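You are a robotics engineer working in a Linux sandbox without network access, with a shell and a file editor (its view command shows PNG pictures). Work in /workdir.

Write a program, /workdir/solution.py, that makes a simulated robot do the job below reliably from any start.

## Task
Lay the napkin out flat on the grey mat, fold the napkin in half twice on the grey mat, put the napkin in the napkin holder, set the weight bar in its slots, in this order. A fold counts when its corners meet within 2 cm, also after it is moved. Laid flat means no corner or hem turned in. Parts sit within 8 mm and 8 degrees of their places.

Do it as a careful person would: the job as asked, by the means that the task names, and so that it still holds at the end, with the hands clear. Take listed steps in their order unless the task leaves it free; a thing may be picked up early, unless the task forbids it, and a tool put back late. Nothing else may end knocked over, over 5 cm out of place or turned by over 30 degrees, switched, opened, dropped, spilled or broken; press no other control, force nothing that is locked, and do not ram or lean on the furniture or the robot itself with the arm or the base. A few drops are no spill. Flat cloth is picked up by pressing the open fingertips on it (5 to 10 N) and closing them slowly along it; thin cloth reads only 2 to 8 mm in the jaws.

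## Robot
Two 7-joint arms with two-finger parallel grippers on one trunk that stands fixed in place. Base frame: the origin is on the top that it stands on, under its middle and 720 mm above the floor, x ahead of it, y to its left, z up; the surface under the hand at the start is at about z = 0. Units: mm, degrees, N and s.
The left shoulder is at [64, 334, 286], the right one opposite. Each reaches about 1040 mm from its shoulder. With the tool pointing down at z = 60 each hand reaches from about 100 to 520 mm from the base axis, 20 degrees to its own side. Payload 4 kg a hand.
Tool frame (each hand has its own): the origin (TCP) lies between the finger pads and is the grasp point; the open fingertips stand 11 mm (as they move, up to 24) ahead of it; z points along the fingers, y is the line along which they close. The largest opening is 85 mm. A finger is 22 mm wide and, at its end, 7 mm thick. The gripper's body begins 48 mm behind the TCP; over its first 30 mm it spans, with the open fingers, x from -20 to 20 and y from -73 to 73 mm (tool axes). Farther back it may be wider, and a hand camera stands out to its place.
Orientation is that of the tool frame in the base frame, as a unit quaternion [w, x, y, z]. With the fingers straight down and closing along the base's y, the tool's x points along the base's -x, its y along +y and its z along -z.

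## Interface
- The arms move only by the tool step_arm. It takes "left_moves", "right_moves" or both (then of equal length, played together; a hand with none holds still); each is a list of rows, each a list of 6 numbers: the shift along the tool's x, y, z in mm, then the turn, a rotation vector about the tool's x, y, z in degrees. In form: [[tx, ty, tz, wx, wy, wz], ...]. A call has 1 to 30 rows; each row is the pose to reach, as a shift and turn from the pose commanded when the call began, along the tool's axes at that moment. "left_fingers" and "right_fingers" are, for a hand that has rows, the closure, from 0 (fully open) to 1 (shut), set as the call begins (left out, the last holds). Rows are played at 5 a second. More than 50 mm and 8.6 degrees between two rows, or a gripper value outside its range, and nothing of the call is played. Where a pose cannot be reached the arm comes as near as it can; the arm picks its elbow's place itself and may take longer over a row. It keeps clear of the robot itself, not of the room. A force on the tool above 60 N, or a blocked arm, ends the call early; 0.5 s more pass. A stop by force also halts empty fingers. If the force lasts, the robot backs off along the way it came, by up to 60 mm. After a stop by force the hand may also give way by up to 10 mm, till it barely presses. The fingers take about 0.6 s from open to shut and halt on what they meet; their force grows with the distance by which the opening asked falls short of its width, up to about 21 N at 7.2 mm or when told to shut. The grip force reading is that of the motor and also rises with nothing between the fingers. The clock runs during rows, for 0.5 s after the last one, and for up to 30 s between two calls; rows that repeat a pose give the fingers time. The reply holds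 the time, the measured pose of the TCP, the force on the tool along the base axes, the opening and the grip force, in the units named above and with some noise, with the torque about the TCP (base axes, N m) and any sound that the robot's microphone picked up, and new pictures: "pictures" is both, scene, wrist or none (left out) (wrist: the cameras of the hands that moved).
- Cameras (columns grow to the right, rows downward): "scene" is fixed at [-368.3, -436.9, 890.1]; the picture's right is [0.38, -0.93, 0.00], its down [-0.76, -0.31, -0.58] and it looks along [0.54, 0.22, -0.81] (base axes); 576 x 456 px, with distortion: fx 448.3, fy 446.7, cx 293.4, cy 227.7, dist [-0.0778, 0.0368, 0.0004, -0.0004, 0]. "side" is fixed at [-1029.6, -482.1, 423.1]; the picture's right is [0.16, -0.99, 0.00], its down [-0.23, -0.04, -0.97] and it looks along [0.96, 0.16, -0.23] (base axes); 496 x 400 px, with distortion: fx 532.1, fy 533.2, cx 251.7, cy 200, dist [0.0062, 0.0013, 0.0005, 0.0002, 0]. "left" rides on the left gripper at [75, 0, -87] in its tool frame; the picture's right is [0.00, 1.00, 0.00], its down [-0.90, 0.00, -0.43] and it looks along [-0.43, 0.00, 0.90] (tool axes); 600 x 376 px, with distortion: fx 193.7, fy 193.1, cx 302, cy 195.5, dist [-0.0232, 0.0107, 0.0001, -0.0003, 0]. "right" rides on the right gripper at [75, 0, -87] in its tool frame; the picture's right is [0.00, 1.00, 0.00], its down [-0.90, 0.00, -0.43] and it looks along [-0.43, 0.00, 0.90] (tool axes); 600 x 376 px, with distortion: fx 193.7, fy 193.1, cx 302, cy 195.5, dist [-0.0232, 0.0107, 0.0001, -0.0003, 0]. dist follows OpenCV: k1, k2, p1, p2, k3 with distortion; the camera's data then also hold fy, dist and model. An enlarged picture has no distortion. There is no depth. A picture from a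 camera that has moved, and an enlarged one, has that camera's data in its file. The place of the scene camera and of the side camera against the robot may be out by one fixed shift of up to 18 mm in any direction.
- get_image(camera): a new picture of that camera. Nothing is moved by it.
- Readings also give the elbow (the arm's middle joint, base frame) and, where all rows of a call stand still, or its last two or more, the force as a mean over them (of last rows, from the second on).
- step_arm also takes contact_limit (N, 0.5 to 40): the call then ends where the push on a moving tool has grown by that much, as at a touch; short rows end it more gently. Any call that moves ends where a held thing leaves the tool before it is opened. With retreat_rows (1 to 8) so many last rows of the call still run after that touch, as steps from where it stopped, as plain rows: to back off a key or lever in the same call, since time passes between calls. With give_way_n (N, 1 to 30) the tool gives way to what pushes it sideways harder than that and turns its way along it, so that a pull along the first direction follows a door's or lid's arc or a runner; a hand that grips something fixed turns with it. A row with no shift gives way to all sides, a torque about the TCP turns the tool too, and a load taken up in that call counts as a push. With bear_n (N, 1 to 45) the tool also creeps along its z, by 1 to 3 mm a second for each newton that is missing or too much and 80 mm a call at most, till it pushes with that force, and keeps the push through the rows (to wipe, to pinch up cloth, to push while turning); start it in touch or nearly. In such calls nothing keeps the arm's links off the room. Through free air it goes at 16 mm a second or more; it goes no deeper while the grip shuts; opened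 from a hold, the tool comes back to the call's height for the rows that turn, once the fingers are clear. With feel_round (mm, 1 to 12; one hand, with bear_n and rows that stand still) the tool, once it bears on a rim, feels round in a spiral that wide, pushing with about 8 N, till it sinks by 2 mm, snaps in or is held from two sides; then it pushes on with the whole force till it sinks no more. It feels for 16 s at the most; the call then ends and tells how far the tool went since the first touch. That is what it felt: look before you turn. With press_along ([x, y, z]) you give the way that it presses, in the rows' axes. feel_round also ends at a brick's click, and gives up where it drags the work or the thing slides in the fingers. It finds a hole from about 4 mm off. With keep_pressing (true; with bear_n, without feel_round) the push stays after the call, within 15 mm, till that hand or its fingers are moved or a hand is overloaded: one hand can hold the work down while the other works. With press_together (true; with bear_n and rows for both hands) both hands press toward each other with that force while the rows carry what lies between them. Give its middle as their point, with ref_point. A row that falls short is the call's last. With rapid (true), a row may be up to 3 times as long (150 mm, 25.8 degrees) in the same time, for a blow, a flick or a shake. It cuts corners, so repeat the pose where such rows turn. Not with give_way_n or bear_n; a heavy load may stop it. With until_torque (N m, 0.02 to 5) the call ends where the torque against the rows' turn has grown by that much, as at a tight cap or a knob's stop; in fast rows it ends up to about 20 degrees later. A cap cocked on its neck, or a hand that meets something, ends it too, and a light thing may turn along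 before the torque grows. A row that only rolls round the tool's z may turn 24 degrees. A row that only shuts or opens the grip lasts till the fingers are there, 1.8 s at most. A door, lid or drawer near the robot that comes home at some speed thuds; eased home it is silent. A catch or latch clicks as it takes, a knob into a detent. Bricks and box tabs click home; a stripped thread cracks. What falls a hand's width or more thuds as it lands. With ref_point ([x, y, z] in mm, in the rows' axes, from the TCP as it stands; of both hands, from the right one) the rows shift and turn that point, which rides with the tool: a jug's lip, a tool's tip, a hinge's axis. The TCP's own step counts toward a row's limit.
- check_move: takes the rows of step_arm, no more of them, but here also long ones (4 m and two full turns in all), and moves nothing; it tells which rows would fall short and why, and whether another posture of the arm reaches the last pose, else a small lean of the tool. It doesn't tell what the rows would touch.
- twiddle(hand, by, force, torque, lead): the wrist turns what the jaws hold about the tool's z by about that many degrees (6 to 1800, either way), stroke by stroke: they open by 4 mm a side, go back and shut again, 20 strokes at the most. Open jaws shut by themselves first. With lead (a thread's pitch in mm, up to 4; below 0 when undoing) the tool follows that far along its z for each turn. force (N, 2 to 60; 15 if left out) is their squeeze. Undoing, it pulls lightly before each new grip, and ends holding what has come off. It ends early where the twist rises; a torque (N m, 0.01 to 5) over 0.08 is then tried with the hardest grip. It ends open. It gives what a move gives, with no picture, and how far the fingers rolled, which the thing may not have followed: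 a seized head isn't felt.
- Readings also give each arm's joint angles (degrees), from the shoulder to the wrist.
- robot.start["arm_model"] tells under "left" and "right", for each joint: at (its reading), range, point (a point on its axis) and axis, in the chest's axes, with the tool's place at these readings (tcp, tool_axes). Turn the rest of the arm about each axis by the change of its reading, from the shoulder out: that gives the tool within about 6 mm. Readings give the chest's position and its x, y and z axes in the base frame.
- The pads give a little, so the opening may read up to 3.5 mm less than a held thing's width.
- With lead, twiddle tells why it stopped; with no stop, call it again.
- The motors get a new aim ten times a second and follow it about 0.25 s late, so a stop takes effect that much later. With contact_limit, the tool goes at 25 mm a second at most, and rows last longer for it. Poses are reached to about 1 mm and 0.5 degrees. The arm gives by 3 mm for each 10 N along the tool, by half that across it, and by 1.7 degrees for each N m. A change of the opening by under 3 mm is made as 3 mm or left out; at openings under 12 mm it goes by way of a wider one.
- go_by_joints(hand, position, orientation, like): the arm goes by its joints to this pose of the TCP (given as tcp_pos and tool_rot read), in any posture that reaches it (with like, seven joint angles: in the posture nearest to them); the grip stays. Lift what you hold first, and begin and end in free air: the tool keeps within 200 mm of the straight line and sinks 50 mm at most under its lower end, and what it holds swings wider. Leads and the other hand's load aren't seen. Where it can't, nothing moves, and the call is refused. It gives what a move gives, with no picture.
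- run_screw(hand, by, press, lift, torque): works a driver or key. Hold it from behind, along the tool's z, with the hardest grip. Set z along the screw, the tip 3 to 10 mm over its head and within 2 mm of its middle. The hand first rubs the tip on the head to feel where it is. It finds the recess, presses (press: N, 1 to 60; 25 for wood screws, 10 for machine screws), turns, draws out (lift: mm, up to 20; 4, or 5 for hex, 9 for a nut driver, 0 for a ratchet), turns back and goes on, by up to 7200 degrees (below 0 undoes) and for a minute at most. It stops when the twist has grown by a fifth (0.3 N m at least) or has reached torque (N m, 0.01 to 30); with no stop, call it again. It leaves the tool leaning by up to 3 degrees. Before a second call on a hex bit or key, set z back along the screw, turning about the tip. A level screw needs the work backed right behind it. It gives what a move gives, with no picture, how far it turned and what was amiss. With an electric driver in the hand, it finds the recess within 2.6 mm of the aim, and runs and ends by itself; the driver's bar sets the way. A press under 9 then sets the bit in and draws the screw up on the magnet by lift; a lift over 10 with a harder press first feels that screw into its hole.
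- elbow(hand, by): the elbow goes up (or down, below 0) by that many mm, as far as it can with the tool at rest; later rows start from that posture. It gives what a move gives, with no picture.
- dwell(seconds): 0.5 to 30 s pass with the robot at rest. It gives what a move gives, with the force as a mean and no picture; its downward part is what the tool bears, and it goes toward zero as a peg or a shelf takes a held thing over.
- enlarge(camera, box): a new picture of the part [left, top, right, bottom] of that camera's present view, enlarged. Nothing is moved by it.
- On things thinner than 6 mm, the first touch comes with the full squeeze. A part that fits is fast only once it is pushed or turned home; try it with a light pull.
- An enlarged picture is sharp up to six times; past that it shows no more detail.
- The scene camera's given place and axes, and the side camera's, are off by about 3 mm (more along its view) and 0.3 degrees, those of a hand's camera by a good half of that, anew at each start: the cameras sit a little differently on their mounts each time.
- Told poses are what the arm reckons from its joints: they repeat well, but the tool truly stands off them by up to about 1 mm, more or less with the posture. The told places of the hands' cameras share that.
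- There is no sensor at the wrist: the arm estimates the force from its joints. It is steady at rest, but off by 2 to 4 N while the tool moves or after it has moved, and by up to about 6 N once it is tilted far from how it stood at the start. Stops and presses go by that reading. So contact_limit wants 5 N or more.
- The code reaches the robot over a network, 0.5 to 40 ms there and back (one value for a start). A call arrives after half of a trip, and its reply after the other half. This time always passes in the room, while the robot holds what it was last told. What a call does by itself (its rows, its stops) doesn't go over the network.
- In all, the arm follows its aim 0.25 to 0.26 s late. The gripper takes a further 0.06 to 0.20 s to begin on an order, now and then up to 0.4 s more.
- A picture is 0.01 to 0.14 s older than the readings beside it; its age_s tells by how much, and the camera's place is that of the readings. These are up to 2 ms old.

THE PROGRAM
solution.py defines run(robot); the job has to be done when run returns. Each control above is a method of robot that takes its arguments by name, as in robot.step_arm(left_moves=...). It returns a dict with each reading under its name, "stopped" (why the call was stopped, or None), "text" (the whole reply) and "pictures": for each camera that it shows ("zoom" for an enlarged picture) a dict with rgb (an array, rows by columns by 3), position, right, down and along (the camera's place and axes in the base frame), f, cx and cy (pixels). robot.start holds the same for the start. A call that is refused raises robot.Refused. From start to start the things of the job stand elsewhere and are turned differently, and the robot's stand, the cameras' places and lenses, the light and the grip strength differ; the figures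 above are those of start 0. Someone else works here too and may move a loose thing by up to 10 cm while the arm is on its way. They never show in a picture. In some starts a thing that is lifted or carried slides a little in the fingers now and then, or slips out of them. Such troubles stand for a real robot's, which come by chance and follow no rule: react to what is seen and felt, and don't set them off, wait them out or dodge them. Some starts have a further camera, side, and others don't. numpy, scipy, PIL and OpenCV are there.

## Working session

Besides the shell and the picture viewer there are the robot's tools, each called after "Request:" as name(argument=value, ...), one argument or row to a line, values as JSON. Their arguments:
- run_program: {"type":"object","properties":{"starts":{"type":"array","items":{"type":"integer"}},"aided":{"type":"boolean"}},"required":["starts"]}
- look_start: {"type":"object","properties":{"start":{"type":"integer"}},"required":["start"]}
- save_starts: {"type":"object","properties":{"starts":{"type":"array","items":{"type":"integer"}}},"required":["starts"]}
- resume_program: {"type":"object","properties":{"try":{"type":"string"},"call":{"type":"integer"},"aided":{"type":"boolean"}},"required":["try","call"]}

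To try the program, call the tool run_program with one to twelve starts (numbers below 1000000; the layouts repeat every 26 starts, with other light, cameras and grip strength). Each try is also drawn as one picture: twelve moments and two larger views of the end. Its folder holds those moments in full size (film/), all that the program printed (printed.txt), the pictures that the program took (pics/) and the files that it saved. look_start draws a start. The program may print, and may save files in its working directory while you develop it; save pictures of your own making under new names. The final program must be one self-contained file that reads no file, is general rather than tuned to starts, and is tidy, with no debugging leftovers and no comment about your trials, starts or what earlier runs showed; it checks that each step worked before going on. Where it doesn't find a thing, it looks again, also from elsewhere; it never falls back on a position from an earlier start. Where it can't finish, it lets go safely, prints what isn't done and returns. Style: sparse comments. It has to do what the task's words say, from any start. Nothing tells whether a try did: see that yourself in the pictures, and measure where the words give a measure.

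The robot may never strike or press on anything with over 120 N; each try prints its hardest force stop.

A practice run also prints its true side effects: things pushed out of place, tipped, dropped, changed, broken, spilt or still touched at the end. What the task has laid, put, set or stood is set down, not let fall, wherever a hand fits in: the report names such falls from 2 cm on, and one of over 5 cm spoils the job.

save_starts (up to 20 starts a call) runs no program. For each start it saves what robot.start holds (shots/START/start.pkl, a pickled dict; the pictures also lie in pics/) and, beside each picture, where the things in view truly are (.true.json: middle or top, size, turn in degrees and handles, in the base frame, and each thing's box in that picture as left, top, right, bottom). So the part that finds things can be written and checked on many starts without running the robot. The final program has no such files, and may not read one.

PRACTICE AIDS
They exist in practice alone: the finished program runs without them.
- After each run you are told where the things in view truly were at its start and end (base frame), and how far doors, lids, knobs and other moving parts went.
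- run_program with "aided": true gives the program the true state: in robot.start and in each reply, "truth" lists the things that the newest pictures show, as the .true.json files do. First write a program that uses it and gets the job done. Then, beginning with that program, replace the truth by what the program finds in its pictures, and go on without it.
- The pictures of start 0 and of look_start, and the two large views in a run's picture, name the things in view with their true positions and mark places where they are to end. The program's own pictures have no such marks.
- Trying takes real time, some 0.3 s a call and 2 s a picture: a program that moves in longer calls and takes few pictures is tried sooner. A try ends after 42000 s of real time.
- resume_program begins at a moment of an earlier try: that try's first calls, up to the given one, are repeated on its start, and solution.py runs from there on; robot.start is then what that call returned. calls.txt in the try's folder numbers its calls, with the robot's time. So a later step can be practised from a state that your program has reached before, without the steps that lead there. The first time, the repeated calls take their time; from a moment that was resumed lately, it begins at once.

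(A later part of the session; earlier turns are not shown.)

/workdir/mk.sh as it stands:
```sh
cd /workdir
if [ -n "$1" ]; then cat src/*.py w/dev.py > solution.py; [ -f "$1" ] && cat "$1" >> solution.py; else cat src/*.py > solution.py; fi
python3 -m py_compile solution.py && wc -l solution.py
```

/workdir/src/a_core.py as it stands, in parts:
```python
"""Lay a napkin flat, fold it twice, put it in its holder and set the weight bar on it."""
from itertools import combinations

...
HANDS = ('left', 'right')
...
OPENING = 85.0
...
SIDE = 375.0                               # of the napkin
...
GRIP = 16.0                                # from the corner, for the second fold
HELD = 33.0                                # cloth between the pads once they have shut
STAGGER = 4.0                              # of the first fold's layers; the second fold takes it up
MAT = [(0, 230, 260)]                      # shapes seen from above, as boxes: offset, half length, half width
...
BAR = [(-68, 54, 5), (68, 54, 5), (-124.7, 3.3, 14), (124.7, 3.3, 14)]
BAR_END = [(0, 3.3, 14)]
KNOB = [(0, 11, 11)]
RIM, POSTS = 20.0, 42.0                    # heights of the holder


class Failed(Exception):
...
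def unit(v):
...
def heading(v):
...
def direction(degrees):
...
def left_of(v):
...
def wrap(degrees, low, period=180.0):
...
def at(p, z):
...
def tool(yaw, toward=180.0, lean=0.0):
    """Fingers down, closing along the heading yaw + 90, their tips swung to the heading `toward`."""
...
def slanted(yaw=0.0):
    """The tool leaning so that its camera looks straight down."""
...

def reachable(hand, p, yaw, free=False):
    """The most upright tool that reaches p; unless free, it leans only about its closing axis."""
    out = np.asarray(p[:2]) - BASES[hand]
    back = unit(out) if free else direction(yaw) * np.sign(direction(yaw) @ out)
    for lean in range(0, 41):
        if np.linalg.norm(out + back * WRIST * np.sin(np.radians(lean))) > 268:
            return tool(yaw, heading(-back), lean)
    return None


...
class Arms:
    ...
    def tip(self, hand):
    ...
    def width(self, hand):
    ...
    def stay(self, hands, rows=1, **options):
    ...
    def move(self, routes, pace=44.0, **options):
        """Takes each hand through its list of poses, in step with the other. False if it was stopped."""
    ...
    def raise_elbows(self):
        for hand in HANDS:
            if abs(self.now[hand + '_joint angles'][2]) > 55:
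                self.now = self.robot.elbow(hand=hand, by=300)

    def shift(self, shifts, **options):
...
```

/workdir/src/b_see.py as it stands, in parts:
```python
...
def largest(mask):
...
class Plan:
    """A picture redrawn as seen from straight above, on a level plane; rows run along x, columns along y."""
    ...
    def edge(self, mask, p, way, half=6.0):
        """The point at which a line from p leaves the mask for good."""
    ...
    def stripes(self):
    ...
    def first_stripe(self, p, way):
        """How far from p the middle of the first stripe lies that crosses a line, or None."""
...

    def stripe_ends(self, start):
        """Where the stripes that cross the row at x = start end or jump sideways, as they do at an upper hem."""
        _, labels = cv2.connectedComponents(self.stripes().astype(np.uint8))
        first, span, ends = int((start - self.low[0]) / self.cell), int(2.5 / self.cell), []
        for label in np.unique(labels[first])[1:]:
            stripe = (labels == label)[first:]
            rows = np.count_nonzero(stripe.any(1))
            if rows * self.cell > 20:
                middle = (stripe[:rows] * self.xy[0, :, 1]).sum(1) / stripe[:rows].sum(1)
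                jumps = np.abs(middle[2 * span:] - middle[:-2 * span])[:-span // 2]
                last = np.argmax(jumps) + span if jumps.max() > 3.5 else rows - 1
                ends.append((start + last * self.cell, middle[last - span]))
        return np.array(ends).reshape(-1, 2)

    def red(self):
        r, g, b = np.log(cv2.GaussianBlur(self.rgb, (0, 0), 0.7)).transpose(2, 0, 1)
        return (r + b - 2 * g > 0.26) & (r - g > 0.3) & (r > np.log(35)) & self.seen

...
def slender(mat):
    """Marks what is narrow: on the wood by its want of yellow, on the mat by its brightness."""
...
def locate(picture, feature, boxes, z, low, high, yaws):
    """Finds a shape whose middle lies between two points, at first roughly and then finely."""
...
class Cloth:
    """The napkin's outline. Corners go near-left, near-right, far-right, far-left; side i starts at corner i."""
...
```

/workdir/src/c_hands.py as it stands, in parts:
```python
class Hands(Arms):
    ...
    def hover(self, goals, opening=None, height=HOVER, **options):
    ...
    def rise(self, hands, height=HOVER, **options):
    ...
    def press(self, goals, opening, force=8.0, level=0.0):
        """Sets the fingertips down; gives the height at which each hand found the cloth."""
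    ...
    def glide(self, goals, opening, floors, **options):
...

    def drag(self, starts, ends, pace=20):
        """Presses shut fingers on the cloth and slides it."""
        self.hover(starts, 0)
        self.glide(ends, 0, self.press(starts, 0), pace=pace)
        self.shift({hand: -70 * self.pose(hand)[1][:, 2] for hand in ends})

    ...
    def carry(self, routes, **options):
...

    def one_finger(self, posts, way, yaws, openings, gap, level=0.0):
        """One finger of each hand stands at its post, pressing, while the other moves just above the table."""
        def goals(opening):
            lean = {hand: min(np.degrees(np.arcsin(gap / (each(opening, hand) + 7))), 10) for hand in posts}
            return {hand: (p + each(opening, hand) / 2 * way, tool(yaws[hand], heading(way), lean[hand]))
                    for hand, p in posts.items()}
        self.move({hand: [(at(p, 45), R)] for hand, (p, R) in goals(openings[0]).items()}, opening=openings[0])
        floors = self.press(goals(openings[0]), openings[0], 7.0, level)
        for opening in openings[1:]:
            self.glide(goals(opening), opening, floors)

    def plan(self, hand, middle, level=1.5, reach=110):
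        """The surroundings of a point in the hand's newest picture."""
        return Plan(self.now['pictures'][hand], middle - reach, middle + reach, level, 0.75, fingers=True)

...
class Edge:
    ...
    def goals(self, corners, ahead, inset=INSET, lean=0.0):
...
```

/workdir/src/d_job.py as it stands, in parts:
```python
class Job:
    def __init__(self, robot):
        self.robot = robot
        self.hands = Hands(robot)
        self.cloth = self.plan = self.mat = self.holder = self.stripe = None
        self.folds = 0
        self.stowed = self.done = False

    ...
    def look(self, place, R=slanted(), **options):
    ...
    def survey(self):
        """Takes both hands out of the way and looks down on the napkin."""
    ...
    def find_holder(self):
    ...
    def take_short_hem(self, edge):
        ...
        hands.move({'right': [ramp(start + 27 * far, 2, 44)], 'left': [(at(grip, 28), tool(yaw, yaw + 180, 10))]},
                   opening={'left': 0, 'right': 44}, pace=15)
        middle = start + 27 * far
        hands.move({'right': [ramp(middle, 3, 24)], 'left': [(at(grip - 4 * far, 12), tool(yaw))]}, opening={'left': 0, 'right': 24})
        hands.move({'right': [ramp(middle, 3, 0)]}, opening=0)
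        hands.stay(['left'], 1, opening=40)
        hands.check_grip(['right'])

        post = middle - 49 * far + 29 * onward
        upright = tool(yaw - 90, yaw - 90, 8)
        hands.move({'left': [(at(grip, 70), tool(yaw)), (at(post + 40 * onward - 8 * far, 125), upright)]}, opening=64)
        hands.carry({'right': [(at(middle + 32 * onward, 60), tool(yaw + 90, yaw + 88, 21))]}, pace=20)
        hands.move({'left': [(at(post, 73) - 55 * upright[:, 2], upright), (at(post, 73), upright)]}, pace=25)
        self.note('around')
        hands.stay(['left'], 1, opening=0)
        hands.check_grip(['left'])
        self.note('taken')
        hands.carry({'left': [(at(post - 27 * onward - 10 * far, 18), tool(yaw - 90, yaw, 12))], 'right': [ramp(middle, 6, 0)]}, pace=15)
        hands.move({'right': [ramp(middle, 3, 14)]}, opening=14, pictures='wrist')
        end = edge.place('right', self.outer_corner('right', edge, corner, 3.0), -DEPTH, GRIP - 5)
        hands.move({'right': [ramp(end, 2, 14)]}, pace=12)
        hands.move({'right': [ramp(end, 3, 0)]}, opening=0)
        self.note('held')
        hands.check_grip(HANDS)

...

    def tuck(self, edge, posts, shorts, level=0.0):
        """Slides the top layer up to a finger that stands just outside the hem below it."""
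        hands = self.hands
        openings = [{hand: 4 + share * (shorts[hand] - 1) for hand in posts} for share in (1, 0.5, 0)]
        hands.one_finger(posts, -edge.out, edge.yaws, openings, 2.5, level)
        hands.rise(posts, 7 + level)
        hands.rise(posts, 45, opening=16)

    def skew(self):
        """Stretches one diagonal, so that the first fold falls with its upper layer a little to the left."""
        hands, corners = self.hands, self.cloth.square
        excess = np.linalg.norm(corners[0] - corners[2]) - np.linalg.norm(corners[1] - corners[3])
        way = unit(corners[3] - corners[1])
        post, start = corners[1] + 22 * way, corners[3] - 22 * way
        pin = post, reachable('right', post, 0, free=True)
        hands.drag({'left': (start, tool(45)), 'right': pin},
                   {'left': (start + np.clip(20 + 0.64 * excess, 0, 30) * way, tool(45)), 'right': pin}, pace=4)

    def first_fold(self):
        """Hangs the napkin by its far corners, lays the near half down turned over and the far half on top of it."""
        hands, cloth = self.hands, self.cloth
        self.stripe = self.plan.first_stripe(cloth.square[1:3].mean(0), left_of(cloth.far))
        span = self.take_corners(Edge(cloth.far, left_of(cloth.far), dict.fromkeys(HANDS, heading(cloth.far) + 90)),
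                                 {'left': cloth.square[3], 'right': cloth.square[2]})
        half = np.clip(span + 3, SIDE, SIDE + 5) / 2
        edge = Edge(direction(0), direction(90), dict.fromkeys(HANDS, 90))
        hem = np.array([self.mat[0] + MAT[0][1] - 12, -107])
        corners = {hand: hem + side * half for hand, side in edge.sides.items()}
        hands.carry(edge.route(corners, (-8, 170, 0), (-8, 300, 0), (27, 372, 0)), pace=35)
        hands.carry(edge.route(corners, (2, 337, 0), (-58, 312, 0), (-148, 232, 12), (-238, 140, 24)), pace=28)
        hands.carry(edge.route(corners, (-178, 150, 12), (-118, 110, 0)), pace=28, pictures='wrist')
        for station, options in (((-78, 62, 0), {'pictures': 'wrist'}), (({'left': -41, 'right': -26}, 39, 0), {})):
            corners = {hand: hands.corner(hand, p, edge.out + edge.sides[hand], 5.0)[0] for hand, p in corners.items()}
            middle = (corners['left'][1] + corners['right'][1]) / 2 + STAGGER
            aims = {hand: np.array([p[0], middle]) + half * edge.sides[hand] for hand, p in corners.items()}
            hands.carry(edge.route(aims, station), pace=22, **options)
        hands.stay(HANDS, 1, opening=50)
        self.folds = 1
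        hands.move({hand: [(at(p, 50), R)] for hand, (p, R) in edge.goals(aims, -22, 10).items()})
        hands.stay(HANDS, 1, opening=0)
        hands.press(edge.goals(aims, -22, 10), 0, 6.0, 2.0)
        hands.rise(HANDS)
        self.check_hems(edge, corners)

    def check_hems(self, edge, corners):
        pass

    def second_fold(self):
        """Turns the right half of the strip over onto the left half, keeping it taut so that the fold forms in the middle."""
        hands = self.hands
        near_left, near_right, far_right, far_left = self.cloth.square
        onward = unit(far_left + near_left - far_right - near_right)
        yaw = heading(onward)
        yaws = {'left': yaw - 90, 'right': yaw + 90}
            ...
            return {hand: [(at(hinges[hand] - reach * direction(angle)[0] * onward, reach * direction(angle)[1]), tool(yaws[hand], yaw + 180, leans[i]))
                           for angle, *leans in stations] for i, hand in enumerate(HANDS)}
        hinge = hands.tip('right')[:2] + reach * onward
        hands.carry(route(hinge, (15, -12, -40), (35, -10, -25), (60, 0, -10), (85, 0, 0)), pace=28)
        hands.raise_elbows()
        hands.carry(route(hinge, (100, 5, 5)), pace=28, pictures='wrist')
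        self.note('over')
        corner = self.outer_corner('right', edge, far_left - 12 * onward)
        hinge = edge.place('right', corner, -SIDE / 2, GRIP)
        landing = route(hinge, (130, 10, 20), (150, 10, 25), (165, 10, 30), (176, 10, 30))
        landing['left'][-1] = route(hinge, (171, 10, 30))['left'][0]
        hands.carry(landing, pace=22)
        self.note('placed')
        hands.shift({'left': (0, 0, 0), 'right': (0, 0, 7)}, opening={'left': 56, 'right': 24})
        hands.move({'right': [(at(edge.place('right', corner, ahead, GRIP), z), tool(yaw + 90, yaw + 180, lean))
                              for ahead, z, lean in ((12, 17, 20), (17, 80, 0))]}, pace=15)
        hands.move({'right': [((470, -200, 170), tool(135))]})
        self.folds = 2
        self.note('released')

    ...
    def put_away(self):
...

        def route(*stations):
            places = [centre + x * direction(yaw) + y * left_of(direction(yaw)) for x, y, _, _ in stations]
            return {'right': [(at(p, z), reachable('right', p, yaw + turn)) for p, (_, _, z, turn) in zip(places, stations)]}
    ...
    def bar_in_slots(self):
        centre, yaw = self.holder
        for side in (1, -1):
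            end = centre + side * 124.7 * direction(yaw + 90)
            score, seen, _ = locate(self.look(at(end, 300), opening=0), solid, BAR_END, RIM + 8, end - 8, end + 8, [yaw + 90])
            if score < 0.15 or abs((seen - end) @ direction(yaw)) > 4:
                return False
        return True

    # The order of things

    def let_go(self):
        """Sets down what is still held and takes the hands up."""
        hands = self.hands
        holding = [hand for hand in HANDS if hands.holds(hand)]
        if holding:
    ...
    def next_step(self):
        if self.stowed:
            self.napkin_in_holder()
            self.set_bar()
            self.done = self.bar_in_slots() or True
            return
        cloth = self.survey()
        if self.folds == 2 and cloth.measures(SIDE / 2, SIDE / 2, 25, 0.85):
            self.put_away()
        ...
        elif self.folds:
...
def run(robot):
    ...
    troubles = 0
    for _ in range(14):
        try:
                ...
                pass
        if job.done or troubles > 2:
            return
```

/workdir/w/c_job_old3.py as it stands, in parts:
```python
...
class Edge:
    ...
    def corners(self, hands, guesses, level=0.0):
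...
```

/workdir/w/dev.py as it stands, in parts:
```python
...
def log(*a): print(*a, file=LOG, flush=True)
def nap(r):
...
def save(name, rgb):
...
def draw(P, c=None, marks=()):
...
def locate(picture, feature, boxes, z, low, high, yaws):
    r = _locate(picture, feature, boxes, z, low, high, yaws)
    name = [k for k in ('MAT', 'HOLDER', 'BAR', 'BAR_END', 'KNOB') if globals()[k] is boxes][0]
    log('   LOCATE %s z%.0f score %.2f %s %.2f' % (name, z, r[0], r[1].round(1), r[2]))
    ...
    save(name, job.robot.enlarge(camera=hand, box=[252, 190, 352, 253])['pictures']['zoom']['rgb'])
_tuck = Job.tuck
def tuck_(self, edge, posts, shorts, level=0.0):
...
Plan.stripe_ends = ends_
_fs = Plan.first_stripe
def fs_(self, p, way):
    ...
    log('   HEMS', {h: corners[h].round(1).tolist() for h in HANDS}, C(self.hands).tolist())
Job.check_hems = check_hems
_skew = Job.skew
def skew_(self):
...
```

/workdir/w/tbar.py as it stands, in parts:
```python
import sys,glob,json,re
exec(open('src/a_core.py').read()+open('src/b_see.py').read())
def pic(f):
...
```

```bash
cd /workdir; cp -r src w/src_158; python3 - <<'E'
import re
p='src/b_see.py'; s=open(p).read()
a=s.index("    def stripe_ends("); b=s.index("    def red(self)")
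s=s[:a]+'''    def top_corner(self, guess, along, across, stripe):
        """The uppermost layer's corner, told by where its first stripe ends; both directions point inward."""
        lengths, widths = np.arange(50, -35, -1.0), np.arange(-24, 24.1, 0.5)
        cells = (guess + lengths[:, None, None] * along + (stripe + widths[:, None]) * across - self.low) / self.cell
        rows = cv2.remap(self.stripes().astype(np.uint8), *cells.astype(np.float32).transpose(2, 0, 1)[::-1], cv2.INTER_NEAREST) > 0
        if not rows[0].any():
            return None
        track = [min(widths[rows[0]], key=abs)]
        for row in rows:
            near = widths[row & (np.abs(widths - track[-1]) < 8)]
            if len(near) < 6:
                break
            track.append(near.mean())
            if len(track) > 9 and abs(track[-1] - track[-5]) > 2.8:
                del track[-2:]
                break
        return guess + lengths[len(track) - 2] * along + track[-4] * across if len(track) > 8 else None

'''+s[b:]
open(p,'w').write(s)

p='src/a_core.py'; s=open(p).read()
s=s.replace("STAGGER = 4.0 ","STAGGER = 7.0 ")
s=s.replace("BAR_END = [(0, 3.3, 14)]\n","")
s=s.replace("RIM, POSTS = 20.0, 42.0                    # heights of the holder\n","RIM, POSTS = 20.0, 42.0                    # heights of the holder\nPARK = np.array([600.0, -570.0])           # for the bar, clear of the folding and the carrying\n")
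open(p,'w').write(s)

p='src/c_hands.py'; s=open(p).read()
a=s.index("    def one_finger("); b=s.index("    def plan(self")
s=s[:a]+s[b:]
s=s.replace('''    def drag(self, starts, ends, pace=20):
        """Presses shut fingers on the cloth and slides it."""
        self.hover(starts, 0)
        self.glide(ends, 0, self.press(starts, 0), pace=pace)''','''    def drag(self, starts, ends, pace=20, force=8.0, level=0.0):
        """Presses shut fingers on the cloth and slides it."""
        self.hover(starts, 0)
        self.glide(ends, 0, self.press(starts, 0, force, level), pace=pace)''')
open(p,'w').write(s)

p='src/d_job.py'; s=open(p).read()
s=s.replace('''        self.cloth = self.plan = self.mat = self.holder = self.stripe = None
        self.folds = 0
        self.stowed = self.done = False''','''        self.cloth = self.plan = self.mat = self.holder = self.bar = None
        self.stripes = {}
        self.folds = 0
        self.parked = self.stowed = self.tidied = self.done = False''')
s=s.replace('''        hands.carry({'right': [(at(middle + 32 * onward, 60), tool(yaw + 90, yaw + 88, 21))]}, pace=20)''','''        hands.carry({'right': [(at(middle + 35 * onward, 60), tool(yaw + 90, yaw + 108, 22))]}, pace=20)''')
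s=s.replace("post = middle - 49 * far + 29 * onward","post = middle - 49 * far + 32 * onward").replace("post - 27 * onward - 10 * far","post - 30 * onward - 10 * far")
a=s.index("    def tuck("); b=s.index("    def skew(")
s=s[:a]+s[b:]
s=s.replace('''        self.stripe = self.plan.first_stripe(cloth.square[1:3].mean(0), left_of(cloth.far))
''','''        for hand, corner, inward in (('left', 3, -left_of(cloth.far)), ('right', 2, left_of(cloth.far))):
            hem = self.plan.edge(self.plan.cloth(), cloth.square[corner] + 30 * (inward - cloth.far), -inward)
            self.stripes[hand] = self.plan.first_stripe(hem, inward)
''')
s=s.replace('''            corners = {hand: hands.corner(hand, p, edge.out + edge.sides[hand], 5.0)[0] for hand, p in corners.items()}
''','''            for hand in HANDS:
                with suppress(Failed):
                    corners[hand] = hands.corner(hand, corners[hand], edge.out + edge.sides[hand], 5.0)[0]
''')
s=s.replace('''        hands.rise(HANDS)
        self.check_hems(edge, corners)

    def check_hems(self, edge, corners):
        pass
''','''        hands.rise(HANDS)
        hands.hover(edge.goals(corners, -15, {'left': -5, 'right': 65}), OPENING, 110)
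        self.check_first_fold(edge, corners)

    def upper_corner(self, plan, corner, along, across, side):
        """Where the top layer's corner is, by the stripes; None where they do not tell."""
        return self.stripes.get(side) and plan.top_corner(corner, along, across, self.stripes[side])

    def check_first_fold(self, edge, corners):
        for hand, corner in corners.items():
            upper = self.upper_corner(self.hands.plan(hand, corner, 3.0), corner, -edge.out, -edge.sides[hand], hand)
''')
s=s.replace("hinge = edge.place('right', corner, -SIDE / 2, GRIP)","hinge = edge.place('right', corner, -SIDE / 2 - 8, GRIP + 5)")
s=s.replace("(at(edge.place('right', corner, ahead, GRIP), z), tool(yaw + 90, yaw + 180, lean))\n                              for ahead, z, lean in ((12, 17, 20), (17, 80, 0))","(at(edge.place('right', corner, ahead, GRIP + 5), z), tool(yaw + 90, yaw + 180, lean))\n                              for ahead, z, lean in ((4, 17, 20), (9, 80, 0))")
a=s.index("        def route(*stations):\n            places"); b=s.index("    # The order of things")
s=s[:a]+'''        onward, tail = -direction(yaw), grip + 50 * inward

        def trail(*stations):
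            """The hand turns as the napkin does that trails behind it."""
            nonlocal tail
            route = []
            for x, y, z in stations:
                p, last = centre - x * onward - y * left_of(onward), (route[-1][0] if route else hands.tip('right'))[:2]
                for q in np.linspace(last, p, 20):
                    tail = q + 120 * unit(tail - q)
                route.append((at(p, z), reachable('right', p, heading(tail - p) + 90)))
            return {'right': route}
        hands.carry(trail((260, 330, 90), (320, 200, 90), (345, 100, 90), (330, 25, 90), (280, -14, 90), (200, -16, 90)), pace=35)
        hands.carry(trail((110, -8, 90), (30, -3, 80), (-30, 0, 52), (-66, 0, 33)), pace=28, pictures='wrist')
        plan = hands.plan('right', centre - 70 * onward, 8.0)
        hem = plan.edge(largest(plan.cloth()), centre - 20 * left_of(onward), -onward, 10)
        hands.carry(trail((-66 - np.clip((centre - hem) @ onward - SIDE / 4, 0, 28), 0, 27)), pace=15)
        hands.stay(['right'], 1, opening=44)
        self.stowed = True
        hands.rise(['right'], 110)

    def napkin_in_holder(self):
        centre, _ = self.holder
        picture = self.look(at(centre + [115, -20], 300), opening=0)
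        self.plan = Plan(picture, centre - 170, centre + 170, 12.0, 1.0)
        return Cloth(self.plan, largest(self.plan.cloth()))

    def tidy(self):
        """Evens the napkin's corners again where carrying has drawn the top layer back."""
        for _ in range(4):
            cloth = self.napkin_in_holder()
            corner, far, inward = cloth.square[2], cloth.far, left_of(cloth.far)
            upper = self.upper_corner(self.plan, corner - 12 * far, inward, -far, 'right')
            if upper is None or (corner - upper) @ far < 8:
                break
            start = upper - 45 * far + 12 * inward
            R = reachable('right', start, heading(far) + 90)
            self.hands.drag({'right': (start, R)}, {'right': (start + ((corner - upper) @ far - 2) * far, R)}, 5, 4.5, 8.0)
        self.tidied = True

    # The weight bar

    def find_bar(self):
        """Its middle and heading, on the table or else on the napkin in the holder."""
        for place in ((430, -470, 400), (430, -330, 420), (330, -560, 450)):
            score, centre, along = locate(self.look(place, slanted(90), opening=0), slender(self.mat), BAR, 10, (200, -770), (705, -300), range(0, 180, 2))
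            if score > 0.12:
                return centre, along, 0.0
            if self.stowed and self.knob(90) is not None:
                return self.knob(90), self.holder[1] + 90, RIM
        raise Failed('the weight bar was not found')

    def knob(self, reach):
        """Where the bar's knob is seen over the holder, or None."""
        centre, _ = self.holder
        score, seen, _ = locate(self.look(at(centre, 300), opening=0), Plan.wood, KNOB, RIM + 32, centre - reach, centre + reach, [0])
        return seen if score > 0.3 else None

    def sight_bar(self, centre, yaw, z, reach):
        picture = self.hands.now['pictures']['right']
        score, centre, yaw = locate(picture, slender(self.mat), BAR, z, centre - reach, centre + reach, yaw + np.arange(-10, 11, 2))
        if score < 0.12:
            raise Failed('the weight bar is not where it was expected')
        return centre, yaw

    def take_bar(self):
        """Grips the knob, closing along the bar. Gives the bar's place, the hand's yaw and the height of the bar's foot."""
        hands = self.hands
        centre, along, level = self.find_bar()
        yaw = wrap(along - 90, 110 if centre[0] > 500 else -25)
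        if level == 0:
            hands.move({'right': [on_knob(centre + 20 * direction(yaw), yaw, 65)]}, opening=50, pictures='wrist')
            centre, along = self.sight_bar(centre, yaw + 90, 10, 40)
            yaw = along - 90
        hands.move({'right': [on_knob(centre, yaw, 2 * level + 30)]}, opening=50)
        if not hands.move({'right': [on_knob(centre, yaw, 0)]}, pace=8, contact_limit=7.0):
            hands.shift({'right': (0, 0, 4)})
        hands.stay(['right'], 1, opening=0)
        self.check_bar()
        return centre, yaw, level

    def check_bar(self):
        if not 17 < self.hands.width('right') < 28:
            raise Failed('the weight bar is not in the fingers')

    def carry_bar(self, *stations, **options):
        self.hands.carry({'right': [on_knob(*station) for station in stations]}, **options)
        self.check_bar()

    def park_bar(self):
        """Moves the bar to where neither the leaning hand nor the trailing napkin meets it."""
        hands = self.hands
        centre, yaw, _ = self.take_bar()
        turning = np.array([480.0, PARK[1]])
        self.carry_bar((centre, yaw, 8), (turning, (yaw + 180) / 2, 8), (turning, 180, 8), (PARK, 180, 8), pace=30)
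        hands.move({'right': [on_knob(PARK, 180, -1)]}, pace=5, contact_limit=7.0)
        hands.stay(['right'], 1, opening=50)
        self.parked = True
        hands.move({'right': [on_knob(PARK, 180, 110)]})

    def set_bar(self):
        hands = self.hands
        self.find_holder()
        centre, yaw, level = self.take_bar()
        slots, aim = self.holder
        turning, stage, height = slots + [350, 0], slots + [210, 0], POSTS + 6 if level else 8
        turn = [(turning, (yaw + aim) / 2, height)] if abs(yaw - aim) > 45 else []
        self.carry_bar((centre, yaw, height), *turn, (stage, aim, height), (stage, aim, 14), pace=30, pictures='wrist')
        seen, along = self.sight_bar(stage, aim + 90, 24, 12)
        across = direction(aim)
        slots, aim = slots + (stage - seen) @ across * across, 2 * aim + 90 - along
        self.carry_bar((slots + 150 * across, aim, RIM + 12), (slots + 60 * across, aim, POSTS + 6), (slots, aim, POSTS + 6), pace=25)
        for dx, dy in ((0, 0), (0, 3), (0, -3), (3, 0), (-3, 0), (0, 6), (0, -6), (0, 0)):
            place = slots + dx * across + dy * left_of(across)
            self.carry_bar((place, aim, POSTS + 6))
            hands.move({'right': [on_knob(place, aim, RIM - 6)]}, pace=5, contact_limit=7.0)
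            seated = hands.tip('right')[2] < on_knob(place, aim, RIM + 5)[0][2]
            if seated:
                break
            hands.shift({'right': (0, 0, on_knob(place, aim, POSTS + 6)[0][2] - hands.tip('right')[2])})
        else:
            hands.move({'right': [on_knob(place, aim, RIM)]}, pace=5, contact_limit=7.0)
        self.check_bar()
        hands.stay(['right'], 1, opening=50)
        hands.move({'right': [on_knob(place, aim, 110)]})
        self.done = seated and self.knob(6) is not None

'''+s[b:]
s=s.replace('''        if self.stowed:
            self.napkin_in_holder()
            self.set_bar()
            self.done = self.bar_in_slots() or True
            return
        cloth = self.survey()
        if self.folds == 2''','''        if self.stowed:
            return self.set_bar() if self.tidied else self.tidy()
        cloth = self.survey()
        if not self.parked:
            self.park_bar()
        elif self.folds == 2''')
s=s.replace("for _ in range(14):","for _ in range(17):").replace("troubles > 2","troubles > 3")
open(p,'w').write(s)

p='src/a_core.py'; s=open(p).read()
s=s.replace("from itertools import","from contextlib import suppress\nfrom itertools import")
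s=s.replace('''def reachable(''','''def on_knob(p, yaw, height):
    """The pose in which the hand holds the weight bar with its foot at that height."""
    R = slanted(yaw)
    return at(p, height + 24) + 9 * R[:, 2], R


def reachable(''')
open(p,'w').write(s)

p='w/dev.py'; s=open(p).read()
a=s.index("_tuck = Job.tuck"); b=s.index("_fs = Plan.first_stripe")
s=s[:a]+s[b:]
s=s.replace("('MAT', 'HOLDER', 'BAR', 'BAR_END', 'KNOB')","('MAT', 'HOLDER', 'BAR', 'KNOB')")
s=s.replace("Job.check_hems = check_hems\n","")
s+='''
_uc = Job.upper_corner
def uc_(self, plan, corner, along, across, side):
    r = _uc(self, plan, corner, along, across, side); t = nap(self.hands.now)
    i = 1 if self.folds == 2 else (3 if side == 'left' else 2)
    c = np.array(t['own_corners'][i][:2]) if t else np.zeros(2)
    log('  U f%d %s' % (self.folds + self.stowed, side[0]), 'est-guess', None if r is None else (r - corner).round().astype(int).tolist(), 'err', None if r is None else (r - c).round().astype(int).tolist(), 'stripe', self.stripes.get(side))
    im = draw(plan, None, [] if r is None else [r]).copy(); px = lambda p: (np.array(im.shape[:2]) - 1 - (np.array(p[:2]) - plan.low) / plan.cell).astype(int)
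    cv2.circle(im, tuple(int(v) for v in px(c)[::-1]), 2, (0, 0, 255), -1)
    k = px(corner + 22 * (along + across)); h = int(55 / plan.cell)
    save('up', im[max(0, k[0] - h):k[0] + h, max(0, k[1] - h):k[1] + h])
    return r
Job.upper_corner = uc_
_sb = Job.set_bar
def sb_(self):
    _sb(self); self.hands.stay(['right'], pictures='wrist')
    for t in self.hands.now.get('truth') or []:
        if t['name'] == 'weight bar': log('  X BAR', self.done, str(t['centre']).replace(' ', ''), t['yaw'], t['tilt'])
        if t['name'] == 'napkin holder' and 'centre' in t: log('  X hold', str((np.array(t['centre'][:2]) - self.holder[0]).round(1).tolist()).replace(' ', ''))
Job.set_bar = sb_
'''
open(p,'w').write(s)
E
sh mk.sh dev
```

```text
1178 solution.py
```

Request:
run_program(
  starts=[27,29,31,33,34,39,41,42,43,44,45,46],
  aided=true,
)

```text
start 27: the program ran to its end; ended at 197 s after 106 calls; force stops 0; side effects: none; picture: runs/159_start27/film.png
truly, at the start (base frame, mm): napkin middle [239.0, -159.0, 11.0], its own corners [[129.0, 10.0, 8.0], [87.0, -256.0, 1.0], [210.0, -273.0, 13.0], [341.0, -21.0, 1.0]], 53% lying open; grey mat top [182.0, -180.0, 0.0], turned -90.0 degrees; napkin holder top [100.0, -580.0, 4.0], turned -90.0 degrees; weight bar middle [267.0, -630.0, 17.0], turned 90.0 degrees; napkin holder middle [100.0, -580.0, 21.0], turned -90.0 degrees
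truly, at the end (base frame, mm): napkin middle [332.0, -109.0, 3.0], its own corners [[425.0, 74.0, 2.0], [404.0, -305.0, 6.0], [414.0, -209.0, 7.0], [429.0, 78.0, 1.0]], 50% lying open; grey mat top [182.0, -180.0, 0.0], turned -90.0 degrees; napkin holder top [100.0, -580.0, 4.0], turned -90.0 degrees; weight bar middle [599.0, -570.0, 17.0], turned -90.0 degrees; napkin holder middle [100.0, -580.0, 21.0], turned -90.0 degrees
an arm could not reach its place

start 29: the program ran to its end; ended at 379 s after 192 calls; force stops 0; side effects: none; picture: runs/159_start29/film.png
truly, at the start (base frame, mm): napkin middle [221.0, -142.0, 11.0], its own corners [[81.0, -4.0, 1.0], [103.0, -277.0, 1.0], [221.0, -274.0, 2.0], [278.0, 8.0, 2.0]], 53% lying open; grey mat top [182.0, -180.0, 0.0], turned -90.0 degrees; napkin holder top [100.0, -580.0, 4.0], turned -90.0 degrees; weight bar middle [293.0, -529.0, 17.0], turned -82.0 degrees
truly, at the end (base frame, mm): napkin middle [105.0, -578.0, 8.0], its own corners [[199.0, -663.0, 5.0], [199.0, -656.0, 11.0], [200.0, -661.0, 11.0], [202.0, -666.0, 5.0]], 27% lying open; grey mat top [182.0, -180.0, 0.0], turned -90.0 degrees; napkin holder top [100.0, -580.0, 4.0], turned -90.0 degrees; weight bar middle [601.0, -571.0, 17.0], turned 90.0 degrees; napkin holder middle [100.0, -580.0, 21.0], turned -90.0 degrees; fittings case leaflet middle [404.0, -480.0, -172.0], turned -90.0 degrees
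an arm could not reach its place
the weight bar is not where it was expected
the weight bar is not where it was expected
the weight bar is not where it was expected

start 31: the program ran to its end; ended at 204 s after 101 calls; force stops 0; side effects: none; picture: runs/159_start31/film.png
truly, at the start (base frame, mm): napkin middle [235.0, -65.0, 12.0], its own corners [[85.0, 71.0, 14.0], [97.0, -201.0, 1.0], [256.0, -192.0, 2.0], [367.0, 108.0, 3.0]], 56% lying open; grey mat top [182.0, -130.0, 0.0], turned -90.0 degrees; napkin holder top [100.0, -530.0, 4.0], turned -90.0 degrees; weight bar middle [296.0, -474.0, 17.0], turned -77.0 degrees
truly, at the end (base frame, mm): napkin middle [463.0, -32.0, 2.0], its own corners [[640.0, 151.0, 6.0], [636.0, -221.0, 9.0], [442.0, -184.0, 1.0], [321.0, 157.0, 4.0]], 80% lying open; grey mat top [182.0, -130.0, 0.0], turned -90.0 degrees; napkin holder top [100.0, -530.0, 4.0], turned -90.0 degrees; weight bar middle [601.0, -570.0, 17.0], turned 91.0 degrees; plate rack leaflet middle [404.0, 170.0, -172.0], turned -90.0 degrees; fittings case leaflet middle [404.0, -430.0, -172.0], turned -90.0 degrees; napkin holder middle [100.0, -530.0, 21.0], turned -90.0 degrees
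the fingers are empty
a corner of the napkin is not where it was expected
a corner of the napkin is not where it was expected
a corner of the napkin is not where it was expected

start 33: the program ran to its end; ended at 242 s after 133 calls; force stops 0; side effects: none; picture: runs/159_start33/film.png
truly, at the start (base frame, mm): napkin middle [267.0, -108.0, 11.0], its own corners [[80.0, -24.0, 1.0], [197.0, -272.0, 1.0], [341.0, -230.0, 4.0], [317.0, 104.0, 4.0]], 58% lying open; grey mat top [182.0, -180.0, 0.0], turned -90.0 degrees; napkin holder top [100.0, -580.0, 4.0], turned -90.0 degrees; weight bar middle [271.0, -450.0, 17.0], turned -79.0 degrees; napkin holder middle [100.0, -580.0, 21.0], turned -90.0 degrees
truly, at the end (base frame, mm): napkin middle [317.0, -112.0, 2.0], its own corners [[413.0, 74.0, 1.0], [386.0, -303.0, 1.0], [390.0, -304.0, 1.0], [409.0, 69.0, 2.0]], 52% lying open; grey mat top [182.0, -180.0, 0.0], turned -90.0 degrees; napkin holder top [100.0, -580.0, 4.0], turned -90.0 degrees; weight bar middle [602.0, -570.0, 17.0], turned 93.0 degrees; napkin holder middle [100.0, -580.0, 21.0], turned -90.0 degrees
the fingers are empty
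an arm could not reach its place
an arm could not reach its place
an arm could not reach its place

start 34: the program ran to its end; ended at 471 s after 216 calls; force stops 0; side effects: none; picture: runs/159_start34/film.png
truly, at the start (base frame, mm): napkin middle [208.0, -118.0, 11.0], its own corners [[108.0, 52.0, 1.0], [57.0, -217.0, 1.0], [187.0, -249.0, 6.0], [298.0, 14.0, 1.0]], 52% lying open; grey mat top [182.0, -180.0, 0.0], turned -90.0 degrees; napkin holder top [100.0, -580.0, 4.0], turned -90.0 degrees; weight bar middle [275.0, -477.0, 17.0], turned -91.0 degrees
truly, at the end (base frame, mm): napkin middle [246.0, -86.0, 2.0], its own corners [[337.0, 115.0, 7.0], [355.0, -262.0, 8.0], [323.0, -276.0, 1.0], [312.0, 101.0, 2.0]], 53% lying open; grey mat top [182.0, -180.0, 0.0], turned -90.0 degrees; napkin holder top [100.0, -580.0, 4.0], turned -90.0 degrees; weight bar middle [602.0, -570.0, 17.0], turned 92.0 degrees; napkin holder middle [100.0, -580.0, 21.0], turned -90.0 degrees; plate rack leaflet middle [404.0, 120.0, -172.0], turned -90.0 degrees; fittings case leaflet middle [404.0, -480.0, -172.0], turned -90.0 degrees
the fingers are empty

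start 39: the program ran to its end; ended at 379 s after 189 calls; force stops 0; side effects: none; picture: runs/159_start39/film.png
truly, at the start (base frame, mm): napkin middle [233.0, -118.0, 10.0], its own corners [[52.0, -37.0, 1.0], [171.0, -284.0, 1.0], [328.0, -260.0, 4.0], [222.0, 45.0, 1.0]], 53% lying open; napkin holder top [100.0, -580.0, 4.0], turned -90.0 degrees; weight bar middle [298.0, -532.0, 17.0], turned -82.0 degrees
truly, at the end (base frame, mm): napkin middle [97.0, -575.0, 8.0], its own corners [[198.0, -652.0, 5.0], [194.0, -650.0, 12.0], [196.0, -653.0, 11.0], [198.0, -660.0, 5.0]], 26% lying open; grey mat top [182.0, -180.0, 0.0], turned -90.0 degrees; napkin holder top [100.0, -580.0, 4.0], turned -90.0 degrees; weight bar middle [599.0, -570.0, 17.0], turned 91.0 degrees; napkin holder middle [100.0, -580.0, 21.0], turned -90.0 degrees; fittings case leaflet middle [404.0, -480.0, -172.0], turned -90.0 degrees
an arm could not reach its place
the weight bar is not where it was expected
the weight bar is not where it was expected
the weight bar is not where it was expected

start 41: the program ran to its end; ended at 380 s after 193 calls; force stops 0; side effects: none; picture: runs/159_start41/film.png
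truly, at the start (base frame, mm): napkin middle [253.0, -35.0, 11.0], its own corners [[91.0, 86.0, 1.0], [154.0, -182.0, 1.0], [311.0, -185.0, 3.0], [283.0, 127.0, 2.0]], 54% lying open; grey mat top [182.0, -180.0, 0.0], turned -90.0 degrees; napkin holder top [100.0, -580.0, 4.0], turned -90.0 degrees; weight bar middle [294.0, -616.0, 17.0], turned -77.0 degrees; napkin holder middle [100.0, -580.0, 21.0], turned -90.0 degrees
truly, at the end (base frame, mm): napkin middle [98.0, -580.0, 9.0], its own corners [[198.0, -662.0, 6.0], [188.0, -653.0, 12.0], [197.0, -652.0, 12.0], [197.0, -665.0, 6.0]], 26% lying open; grey mat top [182.0, -180.0, 0.0], turned -90.0 degrees; napkin holder top [100.0, -580.0, 4.0], turned -90.0 degrees; weight bar middle [599.0, -570.0, 17.0], turned 91.0 degrees; napkin holder middle [100.0, -580.0, 21.0], turned -90.0 degrees; fittings case leaflet middle [404.0, -480.0, -172.0], turned -90.0 degrees
an arm could not reach its place
the weight bar is not where it was expected
the weight bar is not where it was expected
the weight bar is not where it was expected

start 42: the program ran to its end; ended at 376 s after 190 calls; force stops 0; side effects: none; picture: runs/159_start42/film.png
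truly, at the start (base frame, mm): napkin middle [270.0, -94.0, 10.0], its own corners [[187.0, 85.0, 1.0], [112.0, -180.0, 1.0], [231.0, -221.0, 9.0], [381.0, 42.0, 1.0]], 54% lying open; grey mat top [182.0, -180.0, 0.0], turned -90.0 degrees; napkin holder top [100.0, -580.0, 4.0], turned -90.0 degrees; weight bar middle [282.0, -525.0, 17.0], turned 96.0 degrees; napkin holder middle [100.0, -580.0, 21.0], turned -90.0 degrees
truly, at the end (base frame, mm): napkin middle [111.0, -580.0, 8.0], its own corners [[196.0, -669.0, 5.0], [199.0, -664.0, 9.0], [206.0, -665.0, 8.0], [207.0, -670.0, 5.0]], 26% lying open; grey mat top [182.0, -180.0, 0.0], turned -90.0 degrees; napkin holder top [100.0, -580.0, 4.0], turned -90.0 degrees; weight bar middle [598.0, -570.0, 17.0], turned -90.0 degrees; fittings case leaflet middle [404.0, -480.0, -172.0], turned -90.0 degrees; napkin holder middle [100.0, -580.0, 21.0], turned -90.0 degrees
an arm could not reach its place
the weight bar is not where it was expected
the weight bar is not where it was expected
the weight bar is not where it was expected

start 43: the program ran to its end; ended at 380 s after 187 calls; force stops 0; side effects: none; picture: runs/159_start43/film.png
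truly, at the start (base frame, mm): napkin middle [255.0, -62.0, 9.0], its own corners [[172.0, 120.0, 8.0], [97.0, -141.0, 1.0], [232.0, -210.0, 8.0], [345.0, 53.0, 9.0]], 54% lying open; grey mat top [182.0, -180.0, 0.0], turned -90.0 degrees; napkin holder top [100.0, -580.0, 4.0], turned -90.0 degrees; weight bar middle [300.0, -514.0, 17.0], turned -86.0 degrees
truly, at the end (base frame, mm): napkin middle [101.0, -577.0, 8.0], its own corners [[194.0, -662.0, 5.0], [191.0, -658.0, 10.0], [194.0, -663.0, 10.0], [196.0, -668.0, 5.0]], 26% lying open; grey mat top [182.0, -180.0, 0.0], turned -90.0 degrees; napkin holder top [100.0, -580.0, 4.0], turned -90.0 degrees; weight bar middle [610.0, -571.0, 17.0], turned 78.0 degrees; napkin holder middle [100.0, -580.0, 21.0], turned -90.0 degrees; fittings case leaflet middle [404.0, -480.0, -172.0], turned -90.0 degrees
an arm could not reach its place
the weight bar is not where it was expected
the weight bar is not where it was expected
the weight bar is not where it was expected

start 44: the program ran to its end; ended at 372 s after 186 calls; force stops 0; side effects: none; picture: runs/159_start44/film.png
truly, at the start (base frame, mm): napkin middle [263.0, -122.0, 10.0], its own corners [[116.0, 21.0, 1.0], [142.0, -254.0, 1.0], [280.0, -261.0, 6.0], [336.0, 53.0, 28.0]], 55% lying open; grey mat top [182.0, -180.0, 0.0], turned -90.0 degrees; napkin holder top [100.0, -580.0, 4.0], turned -90.0 degrees; weight bar middle [272.0, -606.0, 17.0], turned -97.0 degrees; napkin holder middle [100.0, -580.0, 21.0], turned -90.0 degrees
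truly, at the end (base frame, mm): napkin middle [104.0, -563.0, 8.0], its own corners [[204.0, -640.0, 5.0], [204.0, -634.0, 8.0], [202.0, -641.0, 8.0], [207.0, -639.0, 6.0]], 25% lying open; grey mat top [182.0, -180.0, 0.0], turned -90.0 degrees; napkin holder top [100.0, -580.0, 4.0], turned -90.0 degrees; weight bar middle [600.0, -570.0, 17.0], turned 89.0 degrees; napkin holder middle [100.0, -580.0, 21.0], turned -90.0 degrees; fittings case leaflet middle [404.0, -480.0, -172.0], turned -90.0 degrees
an arm could not reach its place
the weight bar is not where it was expected
the weight bar is not where it was expected
the weight bar is not where it was expected

start 45: the program ran to its end; ended at 273 s after 156 calls; force stops 0; side effects: none; picture: runs/159_start45/film.png
truly, at the start (base frame, mm): napkin middle [184.0, -84.0, 11.0], its own corners [[92.0, 95.0, 5.0], [24.0, -170.0, 1.0], [146.0, -222.0, 12.0], [303.0, 55.0, 9.0]], 53% lying open; grey mat top [182.0, -180.0, 0.0], turned -90.0 degrees; napkin holder top [100.0, -580.0, 4.0], turned -90.0 degrees; weight bar middle [279.0, -460.0, 17.0], turned 82.0 degrees
truly, at the end (base frame, mm): napkin middle [293.0, -120.0, 2.0], its own corners [[408.0, 56.0, 2.0], [348.0, -319.0, 1.0], [350.0, -318.0, 1.0], [414.0, 57.0, 1.0]], 52% lying open; grey mat top [182.0, -180.0, 0.0], turned -90.0 degrees; napkin holder top [100.0, -580.0, 4.0], turned -90.0 degrees; weight bar middle [598.0, -570.0, 17.0], turned -89.0 degrees; napkin holder middle [100.0, -580.0, 21.0], turned -90.0 degrees; fittings case leaflet middle [404.0, -480.0, -172.0], turned -90.0 degrees
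the weight bar is not in the fingers
an arm could not reach its place
an arm could not reach its place
an arm could not reach its place

start 46: the program ran to its end; ended at 392 s after 195 calls; force stops 0; side effects: none; picture: runs/159_start46/film.png
truly, at the start (base frame, mm): napkin middle [206.0, -129.0, 11.0], its own corners [[112.0, 58.0, 1.0], [46.0, -214.0, 1.0], [200.0, -282.0, 4.0], [368.0, 8.0, 4.0]], 58% lying open; grey mat top [182.0, -180.0, 0.0], turned -90.0 degrees; napkin holder top [100.0, -580.0, 4.0], turned -90.0 degrees; weight bar middle [277.0, -476.0, 17.0], turned -90.0 degrees; napkin holder middle [100.0, -580.0, 21.0], turned -90.0 degrees
truly, at the end (base frame, mm): napkin middle [103.0, -569.0, 8.0], its own corners [[207.0, -642.0, 5.0], [203.0, -639.0, 8.0], [207.0, -642.0, 8.0], [211.0, -642.0, 6.0]], 25% lying open; grey mat top [182.0, -180.0, 0.0], turned -90.0 degrees; napkin holder top [100.0, -580.0, 4.0], turned -90.0 degrees; weight bar middle [604.0, -570.0, 17.0], turned 91.0 degrees; napkin holder middle [100.0, -580.0, 21.0], turned -90.0 degrees; fittings case leaflet middle [404.0, -480.0, -172.0], turned -90.0 degrees
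an arm could not reach its place
the weight bar is not where it was expected
the weight bar is not where it was expected
the weight bar is not where it was expected
```

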